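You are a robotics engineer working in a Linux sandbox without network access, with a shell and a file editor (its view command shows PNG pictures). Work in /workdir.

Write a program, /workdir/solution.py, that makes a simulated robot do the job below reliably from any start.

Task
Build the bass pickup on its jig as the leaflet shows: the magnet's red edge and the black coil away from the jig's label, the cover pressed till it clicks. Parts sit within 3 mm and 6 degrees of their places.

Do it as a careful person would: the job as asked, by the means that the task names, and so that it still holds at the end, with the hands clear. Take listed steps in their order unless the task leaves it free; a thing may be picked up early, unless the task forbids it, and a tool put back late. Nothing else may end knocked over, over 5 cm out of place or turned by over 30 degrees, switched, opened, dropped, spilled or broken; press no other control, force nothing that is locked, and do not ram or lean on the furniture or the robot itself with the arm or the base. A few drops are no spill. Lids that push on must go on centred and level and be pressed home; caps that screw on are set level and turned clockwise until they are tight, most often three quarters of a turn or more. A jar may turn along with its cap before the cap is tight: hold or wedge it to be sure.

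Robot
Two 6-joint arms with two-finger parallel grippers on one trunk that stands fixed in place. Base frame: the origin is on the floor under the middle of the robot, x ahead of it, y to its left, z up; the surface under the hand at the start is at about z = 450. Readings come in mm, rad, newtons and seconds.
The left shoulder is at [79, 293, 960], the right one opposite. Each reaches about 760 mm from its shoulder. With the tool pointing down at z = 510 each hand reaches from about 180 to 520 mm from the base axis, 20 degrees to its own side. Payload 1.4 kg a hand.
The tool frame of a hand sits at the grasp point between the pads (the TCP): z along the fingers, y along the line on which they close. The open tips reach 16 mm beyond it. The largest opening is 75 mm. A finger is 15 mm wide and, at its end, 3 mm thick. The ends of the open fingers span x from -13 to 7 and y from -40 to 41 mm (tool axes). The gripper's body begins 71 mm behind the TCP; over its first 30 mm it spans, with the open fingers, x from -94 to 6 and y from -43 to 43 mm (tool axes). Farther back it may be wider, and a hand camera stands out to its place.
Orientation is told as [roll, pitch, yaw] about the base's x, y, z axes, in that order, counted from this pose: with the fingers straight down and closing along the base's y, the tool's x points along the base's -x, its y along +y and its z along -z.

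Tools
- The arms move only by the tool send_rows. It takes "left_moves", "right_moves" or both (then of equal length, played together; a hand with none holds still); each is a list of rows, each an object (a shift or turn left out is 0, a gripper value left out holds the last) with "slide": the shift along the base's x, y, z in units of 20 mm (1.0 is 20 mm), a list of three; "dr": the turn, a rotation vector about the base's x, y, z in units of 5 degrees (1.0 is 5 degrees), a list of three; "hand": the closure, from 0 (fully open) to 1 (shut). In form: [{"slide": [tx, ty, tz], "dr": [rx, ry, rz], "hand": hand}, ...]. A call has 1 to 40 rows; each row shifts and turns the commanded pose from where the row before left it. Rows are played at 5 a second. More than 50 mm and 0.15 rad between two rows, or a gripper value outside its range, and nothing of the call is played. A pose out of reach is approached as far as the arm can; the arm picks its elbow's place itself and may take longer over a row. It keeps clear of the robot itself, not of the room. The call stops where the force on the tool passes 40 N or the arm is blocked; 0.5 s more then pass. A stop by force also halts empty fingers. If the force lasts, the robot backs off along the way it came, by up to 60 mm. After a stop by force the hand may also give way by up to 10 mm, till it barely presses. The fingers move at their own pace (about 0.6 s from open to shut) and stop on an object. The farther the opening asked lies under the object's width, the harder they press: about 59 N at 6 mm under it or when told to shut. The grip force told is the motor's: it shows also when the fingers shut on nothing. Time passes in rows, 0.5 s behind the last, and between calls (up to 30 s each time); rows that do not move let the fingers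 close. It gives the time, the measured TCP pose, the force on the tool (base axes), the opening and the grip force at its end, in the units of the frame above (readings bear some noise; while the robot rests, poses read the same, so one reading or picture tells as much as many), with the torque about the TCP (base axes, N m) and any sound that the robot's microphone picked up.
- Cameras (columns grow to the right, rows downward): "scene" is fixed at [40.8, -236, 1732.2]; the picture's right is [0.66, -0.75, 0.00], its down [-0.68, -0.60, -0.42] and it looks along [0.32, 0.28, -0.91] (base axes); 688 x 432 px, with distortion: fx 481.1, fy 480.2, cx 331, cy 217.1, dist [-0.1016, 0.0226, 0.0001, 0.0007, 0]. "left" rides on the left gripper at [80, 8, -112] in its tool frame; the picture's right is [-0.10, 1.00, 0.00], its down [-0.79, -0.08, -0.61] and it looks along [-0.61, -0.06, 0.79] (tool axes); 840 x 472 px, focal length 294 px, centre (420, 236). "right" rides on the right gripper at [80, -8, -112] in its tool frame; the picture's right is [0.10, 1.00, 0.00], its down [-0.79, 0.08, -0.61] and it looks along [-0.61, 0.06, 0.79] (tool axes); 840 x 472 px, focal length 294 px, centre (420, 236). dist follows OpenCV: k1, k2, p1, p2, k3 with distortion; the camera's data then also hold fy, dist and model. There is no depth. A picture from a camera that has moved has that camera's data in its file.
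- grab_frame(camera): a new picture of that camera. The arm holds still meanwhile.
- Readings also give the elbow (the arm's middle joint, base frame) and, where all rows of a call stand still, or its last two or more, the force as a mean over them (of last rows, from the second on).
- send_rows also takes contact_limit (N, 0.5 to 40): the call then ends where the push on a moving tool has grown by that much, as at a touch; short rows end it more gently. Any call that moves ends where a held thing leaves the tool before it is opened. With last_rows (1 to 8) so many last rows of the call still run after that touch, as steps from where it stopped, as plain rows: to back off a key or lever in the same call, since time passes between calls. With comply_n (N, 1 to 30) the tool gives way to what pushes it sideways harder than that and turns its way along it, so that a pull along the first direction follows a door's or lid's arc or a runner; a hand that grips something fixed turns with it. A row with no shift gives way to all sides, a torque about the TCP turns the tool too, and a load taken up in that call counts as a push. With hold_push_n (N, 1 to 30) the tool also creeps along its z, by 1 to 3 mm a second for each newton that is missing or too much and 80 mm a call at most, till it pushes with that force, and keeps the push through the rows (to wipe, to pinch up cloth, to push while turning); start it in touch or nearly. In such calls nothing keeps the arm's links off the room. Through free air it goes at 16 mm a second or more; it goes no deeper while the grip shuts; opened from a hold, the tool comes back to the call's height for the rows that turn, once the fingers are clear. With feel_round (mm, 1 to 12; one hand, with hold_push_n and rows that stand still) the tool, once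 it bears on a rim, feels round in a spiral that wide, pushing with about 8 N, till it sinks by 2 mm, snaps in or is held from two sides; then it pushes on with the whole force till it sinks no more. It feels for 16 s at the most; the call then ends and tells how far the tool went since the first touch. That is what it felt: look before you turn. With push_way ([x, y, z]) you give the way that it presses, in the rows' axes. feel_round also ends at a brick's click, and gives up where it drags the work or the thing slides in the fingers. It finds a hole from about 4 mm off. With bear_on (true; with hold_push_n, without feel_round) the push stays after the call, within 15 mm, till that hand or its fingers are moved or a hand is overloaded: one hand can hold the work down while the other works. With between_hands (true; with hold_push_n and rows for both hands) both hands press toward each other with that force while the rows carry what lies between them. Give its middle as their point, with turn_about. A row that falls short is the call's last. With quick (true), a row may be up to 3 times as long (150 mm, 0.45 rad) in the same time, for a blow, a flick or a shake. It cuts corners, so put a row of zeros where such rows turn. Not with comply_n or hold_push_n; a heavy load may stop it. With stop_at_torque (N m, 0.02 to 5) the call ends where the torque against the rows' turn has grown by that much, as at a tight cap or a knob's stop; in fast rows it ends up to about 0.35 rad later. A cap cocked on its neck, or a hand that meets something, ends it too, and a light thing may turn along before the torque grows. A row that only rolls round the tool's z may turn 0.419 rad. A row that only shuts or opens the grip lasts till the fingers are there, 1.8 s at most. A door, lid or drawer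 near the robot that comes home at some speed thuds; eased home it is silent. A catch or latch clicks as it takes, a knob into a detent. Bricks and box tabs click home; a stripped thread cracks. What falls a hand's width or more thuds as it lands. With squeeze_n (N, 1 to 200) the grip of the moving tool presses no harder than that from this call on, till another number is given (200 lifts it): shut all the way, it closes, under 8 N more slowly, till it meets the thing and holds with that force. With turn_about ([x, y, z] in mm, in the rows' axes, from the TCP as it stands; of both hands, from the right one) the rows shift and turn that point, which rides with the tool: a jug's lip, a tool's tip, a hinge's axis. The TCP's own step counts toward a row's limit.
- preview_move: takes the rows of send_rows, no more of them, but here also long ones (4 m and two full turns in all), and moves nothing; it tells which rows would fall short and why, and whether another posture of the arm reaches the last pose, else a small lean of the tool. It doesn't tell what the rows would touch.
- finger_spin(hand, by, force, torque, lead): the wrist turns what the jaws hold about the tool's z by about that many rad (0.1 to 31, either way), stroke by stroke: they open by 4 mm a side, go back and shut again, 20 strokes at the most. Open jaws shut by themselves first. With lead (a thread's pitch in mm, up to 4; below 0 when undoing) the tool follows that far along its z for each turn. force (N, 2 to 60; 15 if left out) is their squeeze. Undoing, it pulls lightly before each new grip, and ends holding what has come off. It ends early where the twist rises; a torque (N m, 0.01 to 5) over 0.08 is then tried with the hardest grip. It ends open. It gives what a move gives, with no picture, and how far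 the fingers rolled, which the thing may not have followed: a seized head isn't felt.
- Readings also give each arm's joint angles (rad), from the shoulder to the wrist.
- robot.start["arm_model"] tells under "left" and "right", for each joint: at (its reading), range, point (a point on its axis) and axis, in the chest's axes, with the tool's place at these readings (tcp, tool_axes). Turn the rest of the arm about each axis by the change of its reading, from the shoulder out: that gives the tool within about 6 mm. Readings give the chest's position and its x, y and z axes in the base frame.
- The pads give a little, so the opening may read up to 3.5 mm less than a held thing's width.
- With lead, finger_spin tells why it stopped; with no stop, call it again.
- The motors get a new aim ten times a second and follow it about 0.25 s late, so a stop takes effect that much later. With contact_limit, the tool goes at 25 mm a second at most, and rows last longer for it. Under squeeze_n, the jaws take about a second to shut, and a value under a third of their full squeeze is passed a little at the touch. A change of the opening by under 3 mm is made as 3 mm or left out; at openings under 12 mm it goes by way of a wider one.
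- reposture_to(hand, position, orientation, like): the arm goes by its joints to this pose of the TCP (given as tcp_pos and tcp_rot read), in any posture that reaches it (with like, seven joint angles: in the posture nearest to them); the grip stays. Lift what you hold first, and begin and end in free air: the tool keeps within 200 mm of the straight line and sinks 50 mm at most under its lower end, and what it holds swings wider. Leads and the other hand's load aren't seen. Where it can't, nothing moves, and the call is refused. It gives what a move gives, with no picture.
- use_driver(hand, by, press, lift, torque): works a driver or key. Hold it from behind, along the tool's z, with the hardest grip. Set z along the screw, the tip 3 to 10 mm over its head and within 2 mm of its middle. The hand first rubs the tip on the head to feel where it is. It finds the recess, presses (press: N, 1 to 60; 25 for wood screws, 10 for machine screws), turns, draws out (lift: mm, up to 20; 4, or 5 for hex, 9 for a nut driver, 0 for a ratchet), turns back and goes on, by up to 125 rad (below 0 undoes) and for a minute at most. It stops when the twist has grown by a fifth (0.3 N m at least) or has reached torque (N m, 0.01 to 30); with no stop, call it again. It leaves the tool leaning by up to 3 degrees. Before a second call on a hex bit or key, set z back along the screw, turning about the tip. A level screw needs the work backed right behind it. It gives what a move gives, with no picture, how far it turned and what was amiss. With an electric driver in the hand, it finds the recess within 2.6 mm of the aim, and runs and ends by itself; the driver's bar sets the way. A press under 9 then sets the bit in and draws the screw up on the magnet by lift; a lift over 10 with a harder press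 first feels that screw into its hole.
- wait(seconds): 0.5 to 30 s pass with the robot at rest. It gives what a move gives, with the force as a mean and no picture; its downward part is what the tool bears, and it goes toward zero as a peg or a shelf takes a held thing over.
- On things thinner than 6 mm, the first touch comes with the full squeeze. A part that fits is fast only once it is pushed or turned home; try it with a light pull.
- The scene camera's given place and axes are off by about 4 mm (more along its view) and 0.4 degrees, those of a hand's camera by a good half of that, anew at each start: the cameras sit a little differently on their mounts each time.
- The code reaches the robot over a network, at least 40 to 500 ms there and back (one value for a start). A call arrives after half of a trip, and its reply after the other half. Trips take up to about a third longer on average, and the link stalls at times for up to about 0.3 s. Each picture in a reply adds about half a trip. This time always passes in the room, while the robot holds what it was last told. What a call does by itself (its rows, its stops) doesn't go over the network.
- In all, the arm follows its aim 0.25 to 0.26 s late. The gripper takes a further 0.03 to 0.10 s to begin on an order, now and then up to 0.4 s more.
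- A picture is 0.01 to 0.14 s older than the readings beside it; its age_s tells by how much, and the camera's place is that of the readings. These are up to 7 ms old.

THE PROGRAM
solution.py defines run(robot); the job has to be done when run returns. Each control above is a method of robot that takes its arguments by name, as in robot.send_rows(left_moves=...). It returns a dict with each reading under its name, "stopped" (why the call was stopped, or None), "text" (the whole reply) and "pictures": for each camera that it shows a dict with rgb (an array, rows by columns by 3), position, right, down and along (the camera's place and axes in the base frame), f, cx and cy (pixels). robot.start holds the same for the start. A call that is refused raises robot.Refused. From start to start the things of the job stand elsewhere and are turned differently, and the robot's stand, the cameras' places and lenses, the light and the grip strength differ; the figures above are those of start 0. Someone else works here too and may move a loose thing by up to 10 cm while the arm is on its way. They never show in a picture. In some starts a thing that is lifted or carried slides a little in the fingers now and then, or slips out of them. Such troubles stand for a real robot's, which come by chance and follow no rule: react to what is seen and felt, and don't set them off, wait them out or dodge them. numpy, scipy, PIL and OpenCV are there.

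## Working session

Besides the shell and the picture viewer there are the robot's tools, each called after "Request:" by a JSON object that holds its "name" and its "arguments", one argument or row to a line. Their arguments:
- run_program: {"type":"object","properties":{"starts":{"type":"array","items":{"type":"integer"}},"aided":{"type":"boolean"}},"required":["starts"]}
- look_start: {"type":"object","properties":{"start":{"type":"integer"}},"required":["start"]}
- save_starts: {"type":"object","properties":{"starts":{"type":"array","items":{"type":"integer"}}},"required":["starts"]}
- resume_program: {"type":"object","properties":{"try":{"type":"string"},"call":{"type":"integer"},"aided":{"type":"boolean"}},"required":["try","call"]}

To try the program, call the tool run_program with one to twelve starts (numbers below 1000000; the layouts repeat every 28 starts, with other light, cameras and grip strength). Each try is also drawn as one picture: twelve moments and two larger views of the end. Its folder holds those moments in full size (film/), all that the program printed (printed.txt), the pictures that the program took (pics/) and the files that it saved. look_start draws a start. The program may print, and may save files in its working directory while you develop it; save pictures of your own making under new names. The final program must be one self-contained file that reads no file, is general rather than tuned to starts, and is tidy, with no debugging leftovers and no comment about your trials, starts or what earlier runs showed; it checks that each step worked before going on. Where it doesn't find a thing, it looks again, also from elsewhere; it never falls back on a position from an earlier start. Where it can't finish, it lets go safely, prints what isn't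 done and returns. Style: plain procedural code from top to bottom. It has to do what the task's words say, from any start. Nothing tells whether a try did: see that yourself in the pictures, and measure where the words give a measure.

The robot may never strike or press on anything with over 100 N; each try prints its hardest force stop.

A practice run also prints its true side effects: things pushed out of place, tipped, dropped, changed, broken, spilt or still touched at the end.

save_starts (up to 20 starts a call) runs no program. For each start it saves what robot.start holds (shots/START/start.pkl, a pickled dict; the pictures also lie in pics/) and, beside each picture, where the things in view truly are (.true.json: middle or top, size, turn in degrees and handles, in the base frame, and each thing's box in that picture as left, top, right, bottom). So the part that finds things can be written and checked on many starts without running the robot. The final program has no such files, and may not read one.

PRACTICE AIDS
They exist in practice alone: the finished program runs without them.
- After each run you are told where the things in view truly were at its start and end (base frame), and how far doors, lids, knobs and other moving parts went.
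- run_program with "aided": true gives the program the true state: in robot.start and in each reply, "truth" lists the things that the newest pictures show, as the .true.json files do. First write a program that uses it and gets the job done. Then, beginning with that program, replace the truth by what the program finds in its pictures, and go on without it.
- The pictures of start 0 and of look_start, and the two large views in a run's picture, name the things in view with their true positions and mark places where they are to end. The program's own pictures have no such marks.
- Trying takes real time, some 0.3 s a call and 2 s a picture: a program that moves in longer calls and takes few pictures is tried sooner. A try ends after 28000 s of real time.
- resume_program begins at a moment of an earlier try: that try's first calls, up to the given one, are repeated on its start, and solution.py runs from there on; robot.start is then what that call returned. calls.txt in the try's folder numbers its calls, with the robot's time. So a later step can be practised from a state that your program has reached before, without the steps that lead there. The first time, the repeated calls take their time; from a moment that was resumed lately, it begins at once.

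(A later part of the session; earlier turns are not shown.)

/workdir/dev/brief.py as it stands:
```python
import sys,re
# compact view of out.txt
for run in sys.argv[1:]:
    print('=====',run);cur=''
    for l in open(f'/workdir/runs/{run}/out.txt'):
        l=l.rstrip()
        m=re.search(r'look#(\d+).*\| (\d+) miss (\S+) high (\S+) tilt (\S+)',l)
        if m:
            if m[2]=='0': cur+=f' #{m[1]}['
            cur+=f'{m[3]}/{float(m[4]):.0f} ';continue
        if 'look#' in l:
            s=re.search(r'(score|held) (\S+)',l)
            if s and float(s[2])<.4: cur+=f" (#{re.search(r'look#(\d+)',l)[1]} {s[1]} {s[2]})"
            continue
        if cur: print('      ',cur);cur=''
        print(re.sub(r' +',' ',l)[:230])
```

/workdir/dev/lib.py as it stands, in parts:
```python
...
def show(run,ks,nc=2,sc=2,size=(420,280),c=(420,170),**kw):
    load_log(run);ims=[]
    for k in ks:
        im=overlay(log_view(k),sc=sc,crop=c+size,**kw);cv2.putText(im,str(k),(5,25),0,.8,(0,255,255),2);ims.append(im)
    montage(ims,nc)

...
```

Request:
{"name": "run_program", "arguments": {
  "starts": [5,8,11,15,16,19,20,24,25]
}}

```text
start 5: the program ran to its end; ended at 3004 s after 2319 calls; force stops 0; side effects: pu pole7 is still touched; picture: runs/030_start5/film.png
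truly, at the start (base frame, mm): base plate middle [343.0, 105.0, 757.0], turned -90.0 degrees; bar magnet middle [324.0, -171.0, 744.0], turned -83.0 degrees; black coil middle [666.0, -18.0, 746.0], turned 101.0 degrees; cream coil middle [406.0, -121.0, 746.0], turned 147.0 degrees; pole piece middle [481.0, 116.0, 752.0], turned 163.0 degrees; pole piece middle [557.0, 266.0, 752.0], turned -20.0 degrees; pole piece middle [620.0, -135.0, 752.0], turned 17.0 degrees; pole piece middle [409.0, 249.0, 752.0], turned 82.0 degrees; pole piece middle [497.0, -82.0, 752.0], turned 59.0 degrees; pole piece middle [633.0, 129.0, 752.0], turned 80.0 degrees; pole piece middle [516.0, 244.0, 752.0], turned 71.0 degrees; pole piece middle [392.0, 213.0, 752.0], turned -64.0 degrees; mounting ring middle [584.0, 36.0, 745.0], turned -88.0 degrees; pickup cover middle [296.0, -57.0, 751.0], turned -81.0 degrees; pilot lens middle [323.0, 450.0, 750.0], turned -90.0 degrees; fuse cap middle [383.0, 450.0, 753.0], turned -90.0 degrees
truly, at the end (base frame, mm): base plate middle [473.0, 15.0, 765.0], turned -90.0 degrees; bar magnet middle [473.0, 14.0, 762.0], turned -91.0 degrees; black coil middle [486.0, 5.0, 772.0], turned 86.0 degrees; cream coil middle [461.0, 14.0, 772.0], turned -91.0 degrees; pole piece middle [481.0, 116.0, 752.0], turned 163.0 degrees; pole piece middle [557.0, 266.0, 752.0], turned -20.0 degrees; pole piece middle [620.0, -135.0, 752.0], turned 17.0 degrees; pole piece middle [409.0, 249.0, 752.0], turned 82.0 degrees; pole piece middle [525.0, -193.0, 752.0], turned 46.0 degrees; pole piece middle [315.0, 254.0, 752.0], turned -74.0 degrees; pole piece middle [481.0, 41.0, 810.0], turned -91.0 degrees; pole piece middle [392.0, 213.0, 752.0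], turned -64.0 degrees; mounting ring middle [584.0, 36.0, 745.0], turned -88.0 degrees; pickup cover middle [296.0, -57.0, 751.0], turned -81.0 degrees; leaflet middle [828.0, 28.0, 873.0], turned -85.0 degrees; pointer knob middle [478.0, 377.0, 749.0], turned -125.0 degrees
real 4702 cpu 218 MB 302 seated 4 surveys 3 misses 69 lost 0  JOB['setbacks']>3: raise SystemExit('capped')
                                                         ^^^^^^^^^^^^^^^^^^^^^^^^^^
SystemExit: capped

start 8: the program ran to its end; ended at 1502 s after 690 calls; force stops 0; side effects: none; picture: runs/030_start8/film.png
truly, at the start (base frame, mm): base plate middle [243.0, 105.0, 757.0], turned -90.0 degrees; bar magnet middle [356.0, -100.0, 744.0], turned 167.0 degrees; black coil middle [216.0, -196.0, 746.0], turned -133.0 degrees; cream coil middle [441.0, -155.0, 746.0], turned 167.0 degrees; pole piece middle [288.0, 275.0, 752.0], turned 143.0 degrees; pole piece middle [470.0, 0.0, 752.0], turned -162.0 degrees; pole piece middle [372.0, 114.0, 752.0], turned -14.0 degrees; pole piece middle [490.0, -98.0, 752.0], turned -15.0 degrees; pole piece middle [428.0, -10.0, 752.0], turned 36.0 degrees; pole piece middle [578.0, 88.0, 752.0], turned -163.0 degrees; pole piece middle [436.0, 93.0, 752.0], turned -66.0 degrees; mounting ring middle [535.0, -3.0, 745.0], turned 87.0 degrees; pickup cover middle [239.0, -68.0, 751.0], turned 101.0 degrees; pointer knob middle [312.0, 377.0, 749.0], turned -70.0 degrees; pointer knob middle [378.0, 377.0, 749.0], turned -125.0 degrees; pointer knob middle [444.0, 376.0, 749.0], turned -50.0 degrees
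truly, at the end (base frame, mm): base plate middle [372.0, 15.0, 765.0], turned -90.0 degrees; black coil middle [384.0, 15.0, 772.0], turned -90.0 degrees; cream coil middle [361.0, 15.0, 772.0], turned -90.0 degrees; pole piece middle [384.0, 43.0, 771.0], turned -22.0 degrees; pole piece middle [360.0, 6.0, 771.0], turned 7.0 degrees; pole piece middle [384.0, 5.0, 771.0], turned 135.0 degrees; pole piece middle [384.0, 24.0, 771.0], turned 0.0 degrees; pole piece middle [178.0, 73.0, 752.0], turned 5.0 degrees; pole piece middle [360.0, 43.0, 771.0], turned -5.0 degrees; pole piece middle [384.0, -14.0, 771.0], turned 167.0 degrees; pole piece middle [360.0, 25.0, 771.0], turned 143.0 degrees; mounting ring middle [535.0, -3.0, 745.0], turned 87.0 degrees; pickup cover middle [239.0, -68.0, 751.0], turned 101.0 degrees; pointer knob middle [312.0, 377.0, 749.0], turned -70.0 degrees; fuse cap middle [283.0, 450.0, 753.0], turned -90.0 degrees; pilot lens middle [223.0, 450.0, 750.0], turned -90.0 degrees
real 2095 cpu 227 MB 304 seated 11 surveys 5 misses 0 lost 0  JOB['setbacks']>3: raise SystemExit('capped')
                                                         ^^^^^^^^^^^^^^^^^^^^^^^^^^
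SystemExit: capped

start 11: the program ran to its end; ended at 1422 s after 907 calls; force stops 0; side effects: none; picture: runs/030_start11/film.png
truly, at the start (base frame, mm): base plate middle [355.0, 105.0, 755.0], turned 10.0 degrees; bar magnet middle [524.0, -91.0, 744.0], turned -9.0 degrees; black coil middle [632.0, -109.0, 746.0], turned -73.0 degrees; cream coil middle [328.0, -143.0, 746.0], turned 10.0 degrees; pole piece middle [419.0, 312.0, 752.0], turned -96.0 degrees; pole piece middle [644.0, 225.0, 752.0], turned -69.0 degrees; pole piece middle [323.0, 235.0, 752.0], turned -163.0 degrees; pole piece middle [547.0, 155.0, 752.0], turned 18.0 degrees; pole piece middle [637.0, 170.0, 752.0], turned 26.0 degrees; pole piece middle [375.0, 215.0, 752.0], turned -112.0 degrees; pole piece middle [646.0, 126.0, 752.0], turned 178.0 degrees; pole piece middle [539.0, 323.0, 752.0], turned 20.0 degrees; mounting ring middle [600.0, 48.0, 745.0], turned 159.0 degrees; pickup cover middle [363.0, -44.0, 751.0], turned 93.0 degrees; pointer knob middle [412.0, 426.0, 749.0], turned -70.0 degrees; pointer knob middle [478.0, 427.0, 749.0], turned -125.0 degrees
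truly, at the end (base frame, mm): pole piece middle [485.0, 56.0, 771.0], turned -108.0 degrees; pole piece middle [485.0, 94.0, 771.0], turned -102.0 degrees; pole piece middle [461.0, 56.0, 771.0], turned 154.0 degrees; pole piece middle [485.0, 75.0, 771.0], turned -15.0 degrees; pole piece middle [461.0, 37.0, 771.0], turned 44.0 degrees; pole piece middle [461.0, 75.0, 771.0], turned 135.0 degrees; pole piece middle [461.0, 94.0, 771.0], turned 160.0 degrees; mounting ring middle [473.0, 65.0, 764.0], turned 90.0 degrees; pickup cover middle [473.0, 65.0, 770.0], turned 90.0 degrees; pointer knob middle [412.0, 426.0, 749.0], turned -70.0 degrees; pointer knob middle [478.0, 427.0, 749.0], turned -125.0 degrees; pointer knob middle [544.0, 426.0, 749.0], turned -50.0 degrees; valve shield middle [580.0, 500.0, 769.0], turned -90.0 degrees
real 2204 cpu 136 MB 292 seated 14 surveys 1 misses 6 lost 0

start 15: the program ran to its end; ended at 1309 s after 645 calls; force stops 0; side effects: none; picture: runs/030_start15/film.png
truly, at the start (base frame, mm): base plate middle [197.0, 177.0, 754.0], turned -72.0 degrees; bar magnet middle [219.0, -155.0, 744.0], turned 93.0 degrees; black coil middle [523.0, -158.0, 746.0], turned 123.0 degrees; cream coil middle [408.0, -144.0, 746.0], turned 161.0 degrees; pole piece middle [476.0, 286.0, 752.0], turned 67.0 degrees; pole piece middle [293.0, 29.0, 752.0], turned -177.0 degrees; pole piece middle [344.0, -79.0, 752.0], turned 57.0 degrees; pole piece middle [293.0, 297.0, 752.0], turned -42.0 degrees; pole piece middle [374.0, 111.0, 752.0], turned 14.0 degrees; pole piece middle [502.0, -79.0, 752.0], turned -36.0 degrees; pole piece middle [338.0, 112.0, 752.0], turned -174.0 degrees; pole piece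 middle [426.0, -35.0, 752.0], turned -178.0 degrees; mounting ring middle [496.0, 67.0, 745.0], turned -85.0 degrees; pickup cover middle [232.0, -7.0, 751.0], turned -106.0 degrees; pointer knob middle [312.0, 377.0, 749.0], turned -70.0 degrees; pointer knob middle [378.0, 377.0, 749.0], turned -125.0 degrees
truly, at the end (base frame, mm): black coil middle [384.0, 15.0, 772.0], turned 90.0 degrees; cream coil middle [361.0, 16.0, 772.0], turned -90.0 degrees; pole piece middle [361.0, 25.0, 771.0], turned -155.0 degrees; pole piece middle [361.0, -13.0, 771.0], turned -39.0 degrees; pole piece middle [385.0, 44.0, 771.0], turned 117.0 degrees; pole piece middle [384.0, -14.0, 771.0], turned -176.0 degrees; pole piece middle [385.0, 25.0, 771.0], turned -19.0 degrees; pole piece middle [361.0, 44.0, 771.0], turned -19.0 degrees; pole piece middle [385.0, 6.0, 771.0], turned 161.0 degrees; pole piece middle [361.0, 6.0, 771.0], turned -41.0 degrees; mounting ring middle [372.0, 15.0, 764.0], turned -90.0 degrees; pickup cover middle [373.0, 15.0, 770.0], turned -90.0 degrees; valve shield middle [348.0, 450.0, 769.0], turned -90.0 degrees; fuse cap middle [283.0, 450.0, 753.0], turned -90.0 degrees; pointer knob middle [312.0, 377.0, 749.0], turned -70.0 degrees; pilot lens middle [223.0, 450.0, 750.0], turned -90.0 degrees
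real 1891 cpu 154 MB 298 seated 14 surveys 2 misses 0 lost 0

start 16: the program ran to its end; ended at 1692 s after 947 calls; force stops 0; side effects: none; picture: runs/030_start16/film.png
truly, at the start (base frame, mm): base plate middle [305.0, 63.0, 757.0], turned -87.0 degrees; bar magnet middle [635.0, -60.0, 744.0], turned -94.0 degrees; black coil middle [332.0, -227.0, 746.0], turned -154.0 degrees; cream coil middle [429.0, -217.0, 746.0], turned 83.0 degrees; pole piece middle [469.0, 56.0, 752.0], turned 145.0 degrees; pole piece middle [370.0, 73.0, 752.0], turned 2.0 degrees; pole piece middle [456.0, 234.0, 752.0], turned 149.0 degrees; pole piece middle [645.0, 11.0, 752.0], turned -76.0 degrees; pole piece middle [330.0, 201.0, 752.0], turned -126.0 degrees; pole piece middle [494.0, -256.0, 752.0], turned -168.0 degrees; pole piece middle [352.0, 106.0, 745.0], turned 92.0 degrees; pole piece middle [303.0, 215.0, 752.0], turned -89.0 degrees; mounting ring middle [541.0, 8.0, 745.0], turned -101.0 degrees; pickup cover middle [278.0, -125.0, 751.0], turned 142.0 degrees; pilot lens middle [273.0, 400.0, 750.0], turned -90.0 degrees; fuse cap middle [333.0, 400.0, 753.0], turned -90.0 degrees
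truly, at the end (base frame, mm): black coil middle [436.0, -34.0, 772.0], turned -90.0 degrees; cream coil middle [412.0, -34.0, 772.0], turned 90.0 degrees; pole piece middle [436.0, -44.0, 771.0], turned -75.0 degrees; pole piece middle [412.0, -25.0, 771.0], turned -174.0 degrees; pole piece middle [412.0, -6.0, 771.0], turned -57.0 degrees; pole piece middle [436.0, -6.0, 771.0], turned 123.0 degrees; pole piece middle [412.0, -44.0, 771.0], turned 24.0 degrees; pole piece middle [436.0, -25.0, 771.0], turned -136.0 degrees; pole piece middle [412.0, -63.0, 771.0], turned 21.0 degrees; pole piece middle [436.0, -63.0, 771.0], turned -86.0 degrees; mounting ring middle [423.0, -35.0, 764.0], turned -90.0 degrees; pickup cover middle [424.0, -35.0, 770.0], turned -90.0 degrees; fuse cap middle [333.0, 400.0, 753.0], turned -90.0 degrees; pilot lens middle [273.0, 400.0, 750.0], turned -90.0 degrees; valve shield middle [398.0, 400.0, 769.0], turned -90.0 degrees; pointer knob middle [362.0, 327.0, 749.0], turned -70.0 degrees
real 2530 cpu 221 MB 301 seated 14 surveys 3 misses 4 lost 1

start 19: the program ran to its end; ended at 1237 s after 684 calls; force stops 0; side effects: none; picture: runs/030_start19/film.png
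truly, at the start (base frame, mm): base plate middle [232.0, 85.0, 757.0], turned 80.0 degrees; bar magnet middle [241.0, -225.0, 744.0], turned 107.0 degrees; black coil middle [336.0, -169.0, 746.0], turned 85.0 degrees; cream coil middle [460.0, -184.0, 746.0], turned -4.0 degrees; pole piece middle [424.0, -15.0, 752.0], turned -100.0 degrees; pole piece middle [293.0, 62.0, 752.0], turned -56.0 degrees; pole piece middle [327.0, 186.0, 752.0], turned -43.0 degrees; pole piece middle [572.0, -75.0, 752.0], turned -80.0 degrees; pole piece middle [395.0, 240.0, 752.0], turned -11.0 degrees; pole piece middle [310.0, -48.0, 752.0], turned 173.0 degrees; pole piece middle [554.0, 106.0, 752.0], turned -28.0 degrees; pole piece middle [383.0, -130.0, 752.0], turned 9.0 degrees; mounting ring middle [500.0, -79.0, 745.0], turned -96.0 degrees; pickup cover middle [222.0, -61.0, 751.0], turned -62.0 degrees; pointer knob middle [312.0, 327.0, 749.0], turned -70.0 degrees; pointer knob middle [378.0, 327.0, 749.0], turned -125.0 degrees
truly, at the end (base frame, mm): base plate middle [373.0, -35.0, 765.0], turned 90.0 degrees; bar magnet middle [373.0, -36.0, 762.0], turned -90.0 degrees; black coil middle [385.0, -35.0, 772.0], turned 90.0 degrees; cream coil middle [361.0, -35.0, 772.0], turned 90.0 degrees; pole piece middle [361.0, -7.0, 771.0], turned 35.0 degrees; pole piece middle [385.0, -45.0, 771.0], turned 96.0 degrees; pole piece middle [385.0, -64.0, 771.0], turned 124.0 degrees; pole piece middle [361.0, -26.0, 771.0], turned -68.0 degrees; pole piece middle [385.0, -26.0, 771.0], turned -24.0 degrees; pole piece middle [361.0, -63.0, 771.0], turned -48.0 degrees; pole piece middle [385.0, -7.0, 771.0], turned 165.0 degrees; pole piece middle [361.0,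 -44.0, 771.0], turned 43.0 degrees; mounting ring middle [373.0, -35.0, 764.0], turned -90.0 degrees; pickup cover middle [373.0, -35.0, 770.0], turned 90.0 degrees; valve shield middle [348.0, 400.0, 769.0], turned -90.0 degrees; fuse cap middle [283.0, 400.0, 753.0], turned -90.0 degrees
real 1838 cpu 125 MB 283 seated 14 surveys 1 misses 0 lost 0

start 20: the program ran to its end; ended at 1111 s after 698 calls; force stops 0; side effects: none; picture: runs/030_start20/film.png
truly, at the start (base frame, mm): base plate middle [371.0, 164.0, 749.0], turned -89.0 degrees; bar magnet middle [384.0, -68.0, 744.0], turned -4.0 degrees; black coil middle [639.0, -215.0, 746.0], turned 18.0 degrees; cream coil middle [528.0, -238.0, 746.0], turned -157.0 degrees; pole piece middle [417.0, -102.0, 752.0], turned -150.0 degrees; pole piece middle [433.0, -176.0, 752.0], turned -85.0 degrees; pole piece middle [575.0, 104.0, 756.0], turned -143.0 degrees; pole piece middle [470.0, -176.0, 752.0], turned 48.0 degrees; pole piece middle [326.0, -89.0, 752.0], turned -169.0 degrees; pole piece middle [301.0, -48.0, 752.0], turned 76.0 degrees; pole piece middle [287.0, 80.0, 752.0], turned 107.0 degrees; pole piece middle [521.0, 171.0, 752.0], turned 80.0 degrees; mounting ring middle [597.0, -54.0, 745.0], turned -40.0 degrees; pickup cover middle [328.0, -210.0, 751.0], turned 168.0 degrees; pointer knob middle [412.0, 276.0, 749.0], turned -70.0 degrees; pilot lens middle [323.0, 350.0, 750.0], turned -90.0 degrees
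truly, at the end (base frame, mm): base plate middle [473.0, -85.0, 765.0], turned -90.0 degrees; black coil middle [485.0, -86.0, 772.0], turned 90.0 degrees; cream coil middle [461.0, -85.0, 772.0], turned -90.0 degrees; pole piece middle [461.0, -114.0, 771.0], turned -30.0 degrees; pole piece middle [461.0, -57.0, 771.0], turned -30.0 degrees; pole piece middle [485.0, -76.0, 771.0], turned 175.0 degrees; pole piece middle [461.0, -95.0, 771.0], turned 63.0 degrees; pole piece middle [460.0, -76.0, 771.0], turned 30.0 degrees; pole piece middle [485.0, -57.0, 771.0], turned 66.0 degrees; mounting ring middle [473.0, -86.0, 764.0], turned 90.0 degrees; pickup cover middle [473.0, -85.0, 770.0], turned -90.0 degrees; pilot lens middle [323.0, 350.0, 750.0], turned -90.0 degrees; fuse cap middle [383.0, 350.0, 753.0], turned -90.0 degrees; valve shield middle [448.0, 350.0, 769.0], turned -90.0 degrees; pointer knob middle [412.0, 276.0, 749.0], turned -70.0 degrees; valve shield middle [514.0, 350.0, 769.0], turned -90.0 degrees
real 1753 cpu 121 MB 318 seated 14 surveys 1 misses 3 lost 0

start 24: the program ran to its end; ended at 3008 s after 1858 calls; force stops 0; side effects: pu ring is still touched; picture: runs/030_start24/film.png
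truly, at the start (base frame, mm): base plate middle [389.0, 327.0, 749.0], turned 165.0 degrees; bar magnet middle [382.0, -105.0, 744.0], turned 88.0 degrees; black coil middle [674.0, -70.0, 746.0], turned 149.0 degrees; cream coil middle [489.0, -118.0, 746.0], turned -116.0 degrees; pole piece middle [408.0, 88.0, 752.0], turned 177.0 degrees; pole piece middle [325.0, 143.0, 752.0], turned 89.0 degrees; pole piece middle [528.0, 290.0, 752.0], turned 81.0 degrees; pole piece middle [509.0, 156.0, 752.0], turned 137.0 degrees; pole piece middle [552.0, 337.0, 752.0], turned -13.0 degrees; pole piece middle [348.0, 76.0, 752.0], turned 69.0 degrees; pole piece middle [678.0, 288.0, 752.0], turned -166.0 degrees; pole piece middle [659.0, 331.0, 752.0], turned -172.0 degrees; mounting ring middle [634.0, 110.0, 745.0], turned -82.0 degrees; pickup cover middle [397.0, -1.0, 751.0], turned -19.0 degrees; pointer knob middle [462.0, 426.0, 749.0], turned -70.0 degrees; pointer knob middle [528.0, 427.0, 749.0], turned -125.0 degrees
truly, at the end (base frame, mm): base plate middle [522.0, 65.0, 765.0], turned 90.0 degrees; black coil middle [534.0, 65.0, 772.0], turned -90.0 degrees; cream coil middle [510.0, 66.0, 772.0], turned -90.0 degrees; pole piece middle [534.0, 94.0, 771.0], turned -17.0 degrees; pole piece middle [510.0, 57.0, 771.0], turned -89.0 degrees; pole piece middle [510.0, 75.0, 771.0], turned 34.0 degrees; pole piece middle [510.0, 38.0, 771.0], turned 127.0 degrees; pole piece middle [534.0, 36.0, 771.0], turned -26.0 degrees; pole piece middle [534.0, 75.0, 771.0], turned -165.0 degrees; pole piece middle [534.0, 56.0, 771.0], turned 132.0 degrees; mounting ring middle [530.0, 63.0, 791.0], turned -90.0 degrees; pickup cover middle [522.0,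 65.0, 770.0], turned -90.0 degrees; leaflet middle [851.0, 52.0, 873.0], turned -89.0 degrees; pointer knob middle [528.0, 427.0, 749.0], turned -125.0 degrees; pointer knob middle [462.0, 426.0, 749.0], turned -70.0 degrees; pointer knob middle [594.0, 426.0, 749.0], turned -50.0 degrees
real 5206 cpu 189 MB 283 seated 13 surveys 1 misses 20 lost 0  JOB['setbacks']>3: raise SystemExit('capped')
                                                         ^^^^^^^^^^^^^^^^^^^^^^^^^^
SystemExit: capped

start 25: the program ran to its end; ended at 3004 s after 2110 calls; force stops 0; side effects: pu pole3 is still touched; picture: runs/030_start25/film.png
truly, at the start (base frame, mm): base plate middle [243.0, 105.0, 757.0], turned -90.0 degrees; bar magnet middle [287.0, -172.0, 744.0], turned 68.0 degrees; black coil middle [536.0, -144.0, 746.0], turned 118.0 degrees; cream coil middle [391.0, -163.0, 746.0], turned 102.0 degrees; pole piece middle [244.0, 12.0, 752.0], turned 11.0 degrees; pole piece middle [222.0, 241.0, 752.0], turned 89.0 degrees; pole piece middle [519.0, 114.0, 752.0], turned 52.0 degrees; pole piece middle [191.0, 129.0, 752.0], turned -69.0 degrees; pole piece middle [504.0, 142.0, 752.0], turned 19.0 degrees; pole piece middle [352.0, 257.0, 752.0], turned -93.0 degrees; pole piece middle [230.0, -158.0, 752.0], turned 132.0 degrees; pole piece middle [520.0, 237.0, 752.0], turned 130.0 degrees; mounting ring middle [470.0, 7.0, 745.0], turned -102.0 degrees; pickup cover middle [295.0, -70.0, 751.0], turned -91.0 degrees; pointer knob middle [378.0, 377.0, 749.0], turned -125.0 degrees; pointer knob middle [312.0, 377.0, 749.0], turned -70.0 degrees
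truly, at the end (base frame, mm): base plate middle [372.0, 15.0, 765.0], turned -90.0 degrees; black coil middle [385.0, 15.0, 772.0], turned 90.0 degrees; cream coil middle [360.0, 15.0, 772.0], turned 90.0 degrees; pole piece middle [384.0, 5.0, 771.0], turned 44.0 degrees; pole piece middle [360.0, 44.0, 771.0], turned -31.0 degrees; pole piece middle [360.0, 5.0, 778.0], turned 177.0 degrees; pole piece middle [191.0, 129.0, 752.0], turned -69.0 degrees; pole piece middle [360.0, 25.0, 771.0], turned -156.0 degrees; pole piece middle [384.0, 25.0, 771.0], turned 46.0 degrees; pole piece middle [384.0, 44.0, 771.0], turned -124.0 degrees; pole piece middle [384.0, -14.0, 771.0], turned -62.0 degrees; mounting ring middle [470.0, 7.0, 745.0], turned -102.0 degrees; pickup cover middle [295.0, -70.0, 751.0], turned -91.0 degrees; leaflet middle [717.0, -7.0, 873.0], turned -90.0 degrees; pointer knob middle [378.0, 377.0, 749.0], turned -125.0 degrees; pointer knob middle [312.0, 377.0, 749.0], turned -70.0 degrees
real 4925 cpu 402 MB 300 seated 10 surveys 3 misses 31 lost 1  JOB['setbacks']>3: raise SystemExit('capped')
                                                         ^^^^^^^^^^^^^^^^^^^^^^^^^^
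SystemExit: capped
```

```bash
cd /workdir; python dev/brief.py 030_start5 | cut -c1-190 | sed -n 20,100p
```

```text
 268 to ('plate', True, '(472,-1) yaw89 lean15')
        #46[2.5/-1 0.5/-1 
 291 dip False 4.32 [-2.67 -1.3 -2.71] [3.7, 0.4, 0.5]
 291 enter False [ 1. -2.1 4.1 -0.8 -0.9 -0.1] [3.7, 0.4, 0.5]
        #49[0.9/-4 
 308 dip False -2.76 [0.69 1.17 2. ] [-4.2, -2.9, -1.5]
       0.7/-2 
 316 dip True 3.96 [-0.32 -0.82 -3.63] [-1.5, -1.1, -0.9]
 318 enter True [-0.5 -0.4 0.5 0.1 -0.1 0. ] [0.4, 0.0, 0.9]
 324 place True
 324 SEATED magnet True [ 0. -0.2 0.8 0.1 -1.2 -0. ]
 324 PLAN cream coil right 1.90 (392,-120) yaw-34 lean10 tip [10. 0. 3.] skew 0.00 open 41
        #54[2.1/2  #55[2.1/1 1.1/1 
 351 pick True open 22.20 off [ 1.2 0. 0.6 -0. 0.7 -0. ]
 351 to ('plate', True, '(460,-4) yaw89 lean11')
        #59[2.1/1 0.4/1 
 378 dip False 6.07 [-3.07 -1.67 -3.93] [2.6, 1.8, 1.7]
 378 enter False [ 0.8 -2.1 9.1 -0.6 0. 0.1] [2.6, 1.8, 1.7]
        #62[0.6/-6 
 395 dip True -4.46 [2.56 3.39 7.58] [-1.2, -0.5, -0.1]
       1.6/2 0.2/1 
 408 dip True 6.32 [-1.33 -1.55 -7.65] [-3.9, -2.6, -1.2]
 410 enter True [ 0.5 -0.5 0.8 -0. -0.1 0. ] [1.4, -0.2, 1.7]
 416 place True
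 416 SEATED cream coil True [ 0.1 0.1 0.3 -0.4 0.1 0. ]
 423 PLAN black coil left 16.36 (653,-1) yaw-50 lean50 tip [20. 0. 11.] skew 30.00 open 54
        #68[1.2/3  #69[0.8/0 
 443 pick True open 21.80 off [ 0.5 0. -0.2 0. 0.3 -0. ]
 443 to ('plate', True, '(485,40) yaw-91 lean59')
        #72[2.8/5 6.4/-8 1.0/-4 
 472 dip True -2.53 [ 1.8 -0.04 3.3 ] [0.7, -0.8, 0.5]
       2.7/6 4.3/-2 7.4/-7 0.7/-4 
 492 dip True -3.00 [ 2.13 -0.28 3.97] [-0.5, -0.2, -1.1]
       2.0/7 4.1/-8 0.9/-3 
 506 dip True 2.31 [-1.87 0.49 -4.58] [-0.4, 0.1, -0.3]
 508 enter True [-0.5 0.9 0.3 0.4 -1.2 0.1] [-0.7, -1.2, -1.6]
 514 place True
 514 SEATED black coil True [-0.1 -0. 1.8 -0.4 -0.3 -0.5]
 521 PLAN pole 1 right 2.00 (494,-96) yaw-90 lean-20 tip [ 0. 0. 15.] skew 0.00 open 28
        #85[1.4/2  #86[0.9/1 
 541 pick True open 8.00 off [ 0.2 0. 1.5 0. -0.2 0. ]
        (#87 held 0.00)
 541 to ('black coil', True, '(486,29) yaw-76 lean-20')
        (#88 held 0.00) #89[0.5/3 
 563 dip False 8.10 [ 0.1 1.18 -6.19] [-0.9, -0.4, 1.2]
 563 enter False [-1.4 2.1 20.4 0.5 0. 0.1] [-0.9, -0.4, 1.2]
        (#90 held 0.00) #91[0.3/-4 
 580 dip False -2.68 [0.03 0.84 1.62] [2.5, 0.3, -0.6]
       0.5/-2 
 592 dip False 3.67 [ 0.04 -0.67 -2.52] [2.9, 1.6, 2.0]
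 592 enter False [ 0. 0.3 19.7 -0.3 0.4 -0.1] [2.9, 1.6, 2.0]
        (#93 held 0.00) #94[1.8/-4 
 609 dip False -2.96 [1.13 0.62 2.73] [-1.4, -0.2, -0.6]
       1.4/-1 0.4/0 
 624 dip False 5.74 [-0.44 -0.66 -4.45] [2.7, 1.7, 0.3]
 624 enter False [-0. 1.1 19.8 0. 0.3 -0.1] [2.7, 1.7, 0.3]
        (#97 held 0.00) #98[1.7/-4 
 635 dip True -2.74 [2.78 1.5 3.87] [-3.4, -1.6, 0.0]
       1.3/-0 0.4/-1 
 649 dip False 4.57 [-0.09 1.4 -2.64] [-1.2, -1.8, -0.4]
 649 enter False [-1.3 1.5 20.4 0.5 -0.2 0.2] [-1.2, -1.8, -0.4]
        (#101 held 0.00) #102[1.0/-4 
 663 dip True -2.93 [1.44 1.36 2.42] [-2.4, -1.6, -0.8]
       0.4/-1 
 675 dip False 4.17 [-0.36 0.53 -2.41] [3.0, 0.7, 0.7]
 675 enter False [-0.7 1. 20.3 0.1 0.2 -0.3] [3.0, 0.7, 0.7]
        (#104 held 0.00) #105[3.2/-2 0.6/-3 
 690 dip True -1.90 [-2.61 2.25 0.3 ] [1.1, 0.6, 0.5]
       1.0/-3 0.5/-3 
 704 dip False 2.69 [ 0.37 -0.7 -1.23] [2.2, 1.3, 0.2]
 704 enter False [ 1. 0.9 20. 0.6 -0.6 0.4] [2.2, 1.3, 0.2]
 706 place False
        (#109 held 0.00)
 723 SETDOWN True 26 [ 520. -200. 740.] (520,-207) yaw-90 lean-20
 723 PLAN pole 1 right 1.65 (520,-205) yaw-90 lean-15 tip [ 0. 0. 14.] skew 0.00 open 28
        #111[0.6/2  #112[0.6/2 
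 739 pick True open 7.80 off [-0.7 0. 1.6 0. -0. 0. ]
        (#113 held 0.00)
 739 to ('black coil', True, '(485,31) yaw-76 lean-15')
        (#114 held 0.00) #115[2.1/1 0.6/0 0.6/0 2.0/-4 
 756 dip True -3.02 [1.98 0.97 2.67] [-2.7, -1.5, -1.0]
```

```bash
cd /workdir && grep -v "look#\|dip\|enter True\|place True\|pick True" runs/030_start8/out.txt | tail -32 | head -22 | cut -c1-200; echo; python dev/brief.py 030_start24 | cut -c1-190 | sed -n '/PLAN ring/,$p' | head -60
```

```text
  929  SEATED pole in hole 2 of the cream coil True [-0.  -0.1  0.8  0.1  0.4 -0. ]
  929 PLAN pole 4  left 1.25 (480,3) yaw75 lean-10 tip [ 0.  0. 15.] skew 0.00 open 28
  954  to ('cream coil', True, '(368,1) yaw-120 lean-10')
  994  SEATED pole in hole 3 of the cream coil True [ 0.  -0.1  0.5  0.3  0.3 -0. ]
  998 PLAN pole 5  left 1.25 (188,71) yaw-0 lean-5 tip [ 0.  0. 14.] skew 0.00 open 28
 1005  pick False open 27.80 off 
 1134 SURVEY#196 True rest:0.76 cover:0.80 ring:0.81 pole 1:0.46^
 1134  built plate:0.79 magnet:0.00 coil:0.76 coil:0.73 pole:0.58 pole:0.52 pole:0.53 pole:0.56 pole:0.58 pole:0.61 pole:0.57
 1134 PLAN pole 1 FALLEN none
 1299 SURVEY#224 True rest:0.76 cover:0.78 ring:0.83 pole 1:0.46^
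 1299  built plate:0.80 magnet:0.00 coil:0.70 coil:0.73 pole:0.55 pole:0.58 pole:0.56 pole:0.55 pole:0.64 pole:0.58 pole:0.57
 1299 PLAN pole 1 FALLEN none
 1462 SURVEY#252 True rest:0.76 cover:0.75 ring:0.83 pole 1:0.43^
 1462  built plate:0.80 magnet:0.00 coil:0.73 coil:0.72 pole:0.56 pole:0.59 pole:0.55 pole:0.53 pole:0.61 pole:0.63 pole:0.63
 1462 PLAN pole 1 FALLEN none
Traceback (most recent call last):
  File "solution.py", line 1950, in run
    try: _run(robot)
         ~~~~^^^^^^^
  File "solution.py", line 1872, in run
    known = (known or find_everything(survey(), step)) and build_in(step)
                                      ~~~~~~^^

 1504 PLAN ring left 4.06 (595,123) yaw99 lean-20 tip [ 0. 33. 8.] skew 0.00 open 26
        #220[1.2/-1  #221[2.9/-5 
 1532 dip True -3.71 [ 3.1 -0.08 2.45] [4.7, -0.9, -0.3]
       1.5/-2 
 1540 dip True -1.13 [0.1 0.33 0.98] [3.0, -1.1, -0.1]
       1.1/-1 
 1548 pick True open 7.20 off [ 0.2 0. -1.4 0. 0. 0. ]
 1548 to ('cover', True, '(485,80) yaw91 lean-20')
        #226[4.2/-0 2.6/1 1.1/2 
 1579 dip True 7.58 [-3.36 -0.5 -7.84] [-1.4, 0.6, -0.9]
 1582 draw [-4.8 -4.2 24.7 4.7 -1.9 -0. ] -> [-2.4 -4. 24. 4.9 -2.3 0.1] [1.9, -1.3, -0.1]
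 1596 dip False 2.58 [-0.74 0.19 0.08] [-0.2, -0.2, 1.0]
 1598 draw [-2.2 -3.2 24.1 5.1 -2.5 0. ] -> [-3.3 -1.8 23.9 5.2 -2.7 -0.2] [0.8, 0.1, 0.0]
 1613 dip False 2.48 [0.32 1.79 0.04] [2.4, -0.5, 1.6]
 1615 draw [-1.6 -2.2 24. 5.5 -2.7 0. ] -> [-2.1 -1.6 24.1 5.5 -2.8 -0.1] [3.0, -0.8, 1.1]
 1630 dip False 2.62 [-0.09 0.44 -0.01] [2.7, -0.8, 1.0]
 1630 enter False [-1.7 -1.7 24.1 5.6 -2.8 -0.1] [2.7, -0.8, 1.0]
        #230[4.7/-4 
 1651 dip True -3.23 [3.06 0.06 5.24] [0.6, 0.2, 0.4]
       4.6/1 2.1/2 0.6/3 
 1671 dip True 8.64 [-3.04 0.46 -8.81] [-2.3, -0.2, -0.9]
 1674 draw [-4.5 -3.8 24.8 4.6 -2. -0.2] -> [-2.3 -3.1 24.3 4.9 -2.4 -0.1] [-0.9, 0.1, 0.2]
 1688 dip False 2.82 [-0.33 0.22 -0.1 ] [3.4, -1.5, 0.8]
 1691 draw [-2.1 -2.7 24.2 5.3 -2.7 -0.2] -> [-3.1 -1.9 24.3 5.3 -2.7 -0.3] [4.4, -0.8, 1.5]
 1705 dip False 2.81 [-0.4 -0.21 -0.24] [2.9, -1.0, 1.9]
 1708 draw [-3.3 -1.5 24. 5.4 -2.8 -0.4] -> [-1.4 -1.8 24.2 5.5 -2.9 -0.2] [3.1, -1.0, 0.9]
 1722 dip False 2.70 [-0.37 -0.29 -0.15] [0.4, 0.2, 1.1]
 1722 enter False [-1.7 -1.6 24. 5.6 -2.9 -0.1] [0.4, 0.2, 1.1]
        #235[4.9/-4 
 1745 dip True -3.18 [ 2.23 -0.04 3.47] [-0.5, 0.2, -0.1]
       4.7/-2 1.9/-0 0.4/1 
 1763 dip True 6.69 [-2.54 0.12 -6.36] [-0.7, 0.5, -0.1]
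 1766 draw [-4.6 -4.6 25.3 4.7 -1.8 0. ] -> [-2.2 -3.2 24.4 5. -2.5 -0. ] [-0.5, -0.1, -0.2]
 1780 dip False 2.91 [-0.98 -0.34 0.18] [3.1, -1.2, 0.1]
 1782 draw [-2.6 -2.2 24.6 5.2 -2.6 -0.1] -> [-2.2 -1.9 24.6 5.2 -2.7 -0.1] [1.9, -0.7, 1.1]
 1798 dip False 3.09 [-1.57 0.52 -0.3 ] [-0.3, -0.5, 0.5]
 1801 draw [-1.6 -0.4 24.3 5.6 -3. -0.3] -> [-1.9 0.3 24.4 5.7 -3.1 -0.4] [-0.4, 0.5, 1.0]
 1815 dip False 2.90 [ 0.86 2.34 -0.05] [0.9, 0.0, 0.2]
 1815 enter False [ 0.4 -0.5 24.3 5.8 -3.2 -0.1] [0.9, 0.0, 0.2]
        #240[3.0/-4 
 1839 dip True -3.42 [ 2.7 -1.31 7.37] [1.0, 1.0, 0.5]
       3.1/2 1.6/3 
 1852 dip True 2.09 [-0.38 -0.02 -1.98] [0.1, -0.1, 0.1]
       1.2/2 
 1866 dip True 7.56 [-2.48 0.97 -7.68] [-1.0, 0.6, 0.2]
 1869 draw [-3.7 -5.4 24.8 4.5 -2.2 0.2] -> [-1.8 -1.6 24.4 5.4 -2.8 0.2] [-0.9, 0.2, 0.5]
 1883 dip False 2.95 [-0.95 -1.19 0.18] [1.7, -0.2, 0.7]
 1886 draw [-3. -0.6 24.6 5.5 -2.9 -0. ] -> [-1.2 -0.2 24.5 5.7 -3.1 0.1] [-1.9, -0.2, 1.1]
 1902 dip False 3.04 [-0.22 0.34 -0.55] [-1.6, -0.2, 1.8]
 1904 draw [-0.9 0. 24. 5.9 -3.2 0.2] -> [-1. 0.5 24.1 6. -3.3 0.2] [3.0, 0.3, 0.5]
 1919 dip False 2.62 [-0.3 0.06 -0.06] [1.0, -0.6, 0.8]
 1919 enter False [-0.9 0.7 24.1 6.2 -3.2 0.4] [1.0, -0.6, 0.8]
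        #245[4.5/-4 
 1939 dip True -3.46 [ 1.19 -1.32 4.74] [0.0, -0.1, -1.3]
       4.3/0 2.5/1 1.4/2 
 1958 dip True 8.00 [-2.78 0.76 -7.6 ] [-2.2, 0.3, -0.3]
 1960 draw [-4.1 -5.5 25.4 4.4 -2. 0.2] -> [-1.4 -3.7 24.3 4.9 -2.6 0.2] [0.0, 1.0, -0.2]
 1975 dip False 2.81 [-2.26 1.03 0.04] [-1.6, 0.6, 0.5]
 1978 draw [-0.3 -1.4 24.3 5.5 -3. 0.2] -> [-1.5 0. 24.5 5.6 -3.1 -0.1] [-0.3, 0.5, 0.6]
 1993 dip False 3.00 [-0.28 0.74 -0.27] [-1.9, 0.1, 0.4]
```

```bash
cd /workdir && sed -n '/PLAN black coil/,/PLAN pole/p' runs/030_start5/out.txt | cut -c1-170 | head -32; grep -n "SURVEY\|built" runs/030_start5/out.txt | cut -c1-200; echo; sed -n '/PLAN pole 5/,/SURVEY/p' runs/030_start8/out.txt | cut -c1-200 | tail -8;  grep "SURVEY\|pick False" runs/030_start8/out.txt | cut -c1-200; cat > tmp/s.py <<'E'
exec(open('/workdir/dev/lib.py').read())
show('030_start5',[69,70,71,81,82,83],nc=3,sc=1.3,size=(420,300),c=(420,190),r=.7)
E
python tmp/s.py
```

```text
  423 PLAN black coil  left 16.36 (653,-1) yaw-50 lean50 tip [20.  0. 11.] skew 30.00 open 54
  429   look#67 dtool [-1.4  0.6  0. ] score 0.75 moved [-0.1  0.1 -0.1  0.  -0.  -0.1]
  434   look#68 dtool [ 0.2 -0.4 -0. ] score 0.74 moved [-0.5 -0.2 -0.1 -0.   0.   0. ] | 0 miss 1.2 high 2.8 tilt 0.3
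  437   look#69 dtool [ 0.1  0.  -0.1] score 0.80 moved [-0.1 -0.2 -0.  -0.   0.   0.2] | 0 miss 0.8 high 0.3 tilt 0.3
  443  pick True open 21.80 off [ 0.5  0.  -0.2  0.   0.3 -0. ]
  443   look#70 dtool [ 0.3 -0.1  0.5] held 0.86 [ 0.4 -0.   1.9  0.   8.8 -0. ]
  443  to ('plate', True, '(485,40) yaw-91 lean59')
  450   look#71 dtool [-0.1 -0.3  0.1] held 0.90 [ 0.4  0.   2.   0.   8.9 -0. ]
  454   look#72 dtool [-0.2 -0.1 -0.2] held 0.89 [ 0.4 -0.   0.8  0.2 -1.1  0. ] | 0 miss 2.8 high 4.8 tilt 9.4
  457   look#73 dtool [ 0.9  1.1 -0.8] held 0.85 [ 0.4  0.   2.   0.   8.9 -0. ] | 1 miss 6.4 high -7.7 tilt 10.3
  461   look#74 dtool [-0.5 -1.1  0.9] held 0.88 [ 0.4 -0.   2.  -0.   8.9  0. ] | 2 miss 1.0 high -3.5 tilt 0.5
  472   dip True -2.53 [ 1.8  -0.04  3.3 ] [0.7, -0.8, 0.5]
  472   look#75 dtool [-0.3  0.   0. ] held 0.88 [ 0.4 -0.   0.8  0.1 -0.2  0. ] | 3 miss 2.7 high 5.9 tilt 8.7
  475   look#76 dtool [ 0.7  0.5 -0.2] held 0.83 [ 0.2 -0.   0.3  0.   0.4  0. ] | 4 miss 4.3 high -2.1 tilt 0.9
  477   look#77 dtool [-0.2  0.1  0.1] held 0.87 [0.4 0.  2.  0.  8.9 0. ] | 5 miss 7.4 high -6.6 tilt 9.0
  480   look#78 dtool [-0.4 -0.6  0. ] held 0.87 [ 0.4 -0.   2.   0.   8.9 -0. ] | 6 miss 0.7 high -4.0 tilt 0.5
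  492   dip True -3.00 [ 2.13 -0.28  3.97] [-0.5, -0.2, -1.1]
  492   look#79 dtool [ 0.1  0.1 -0.1] held 0.90 [-0.1 -0.  -0.2  0.1 -0.2  0. ] | 7 miss 2.0 high 6.7 tilt 8.8
  495   look#80 dtool [ 0.5  0.5 -0.5] held 0.86 [ 0.4 -0.   2.  -0.   8.8  0. ] | 8 miss 4.1 high -8.1 tilt 9.2
  499   look#81 dtool [-0.7 -0.6  0.7] held 0.87 [ 0.4  0.   2.  -0.   8.8  0. ] | 9 miss 0.9 high -3.2 tilt 0.6
  506   dip True 2.31 [-1.87  0.49 -4.58] [-0.4, 0.1, -0.3]
  508   look#82 dtool [ 0.5 -0.1  0.3] held 0.87 [ 1.2  0.   4.4  0.   9.7 -0. ]
  508   enter True [-0.5  0.9  0.3  0.4 -1.2  0.1] [-0.7, -1.2, -1.6]
  514  place True
  514   look#83 dtool [-0.1  0.4 -0.6] score 0.62 moved [-0.1  0.2  1.6 -0.4 -0.2 -0.6]
  514  SEATED black coil True [-0.1 -0.   1.8 -0.4 -0.3 -0.5]
  521 PLAN pole 1  right 2.00 (494,-96) yaw-90 lean-20 tip [ 0.  0. 15.] skew 0.00 open 28
1:  126 SURVEY#27 True cover:0.75 ring:0.80 cream c:0.77 black c:0.77 magnet:0.84 plate:0.76^ pole 1:0.60 pole 2:0.59 pole 3:0.58 pole 4:0.57 pole 5:0.56 pole 6:0.53 pole 7:0.53 pole 8:0.49
314: 1440 SURVEY#242 True cover:0.80 ring:0.83 rest:0.82 pole 1:0.60 pole 2:0.56 pole 3:0.56 pole 4:0.55 pole 5:0.55 pole 6:0.52 pole 7:0.50 pole 8:0.45
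315: 1440  built plate:0.86 magnet:0.00 coil:0.75 coil:0.35
518: 2380 SURVEY#395 True rest:0.82 cover:0.80 ring:0.81 pole 1:0.57 pole 2:0.57 pole 3:0.55 pole 4:0.54 pole 5:0.53 pole 6:0.53 pole 7:0.48 pole 8:0.48
519: 2380  built plate:0.84 magnet:0.00 coil:0.69 coil:0.25

  998 PLAN pole 5  left 1.25 (188,71) yaw-0 lean-5 tip [ 0.  0. 14.] skew 0.00 open 28
 1005   look#168 dtool [ 0.3 -0.2 -0. ] score 0.08 moved [ 0.  0.  0.  0.  0. -0.]
 1005  pick False open 27.80 off 
 1134 SURVEY#196 True rest:0.76 cover:0.80 ring:0.81 pole 1:0.46^
  136 SURVEY#27 True cover:0.75 ring:0.69 cream c:0.65 black c:0.72 magnet:0.89 plate:0.78^ pole 1:0.52 pole 2:0.51 pole 3:0.50 pole 4:0.49 pole 5:0.47 pole 6:0.46 pole 7:0.40 pole 8:0.48^
  601  pick False open 27.80 off 
  732 SURVEY#125 True cover:0.77 ring:0.78 rest:0.76 pole 1:0.47 pole 2:0.47 pole 3:0.45 pole 4:0.44 pole 5:0.40
 1005  pick False open 27.80 off 
 1134 SURVEY#196 True rest:0.76 cover:0.80 ring:0.81 pole 1:0.46^
 1299 SURVEY#224 True rest:0.76 cover:0.78 ring:0.83 pole 1:0.46^
 1462 SURVEY#252 True rest:0.76 cover:0.75 ring:0.83 pole 1:0.43^
```

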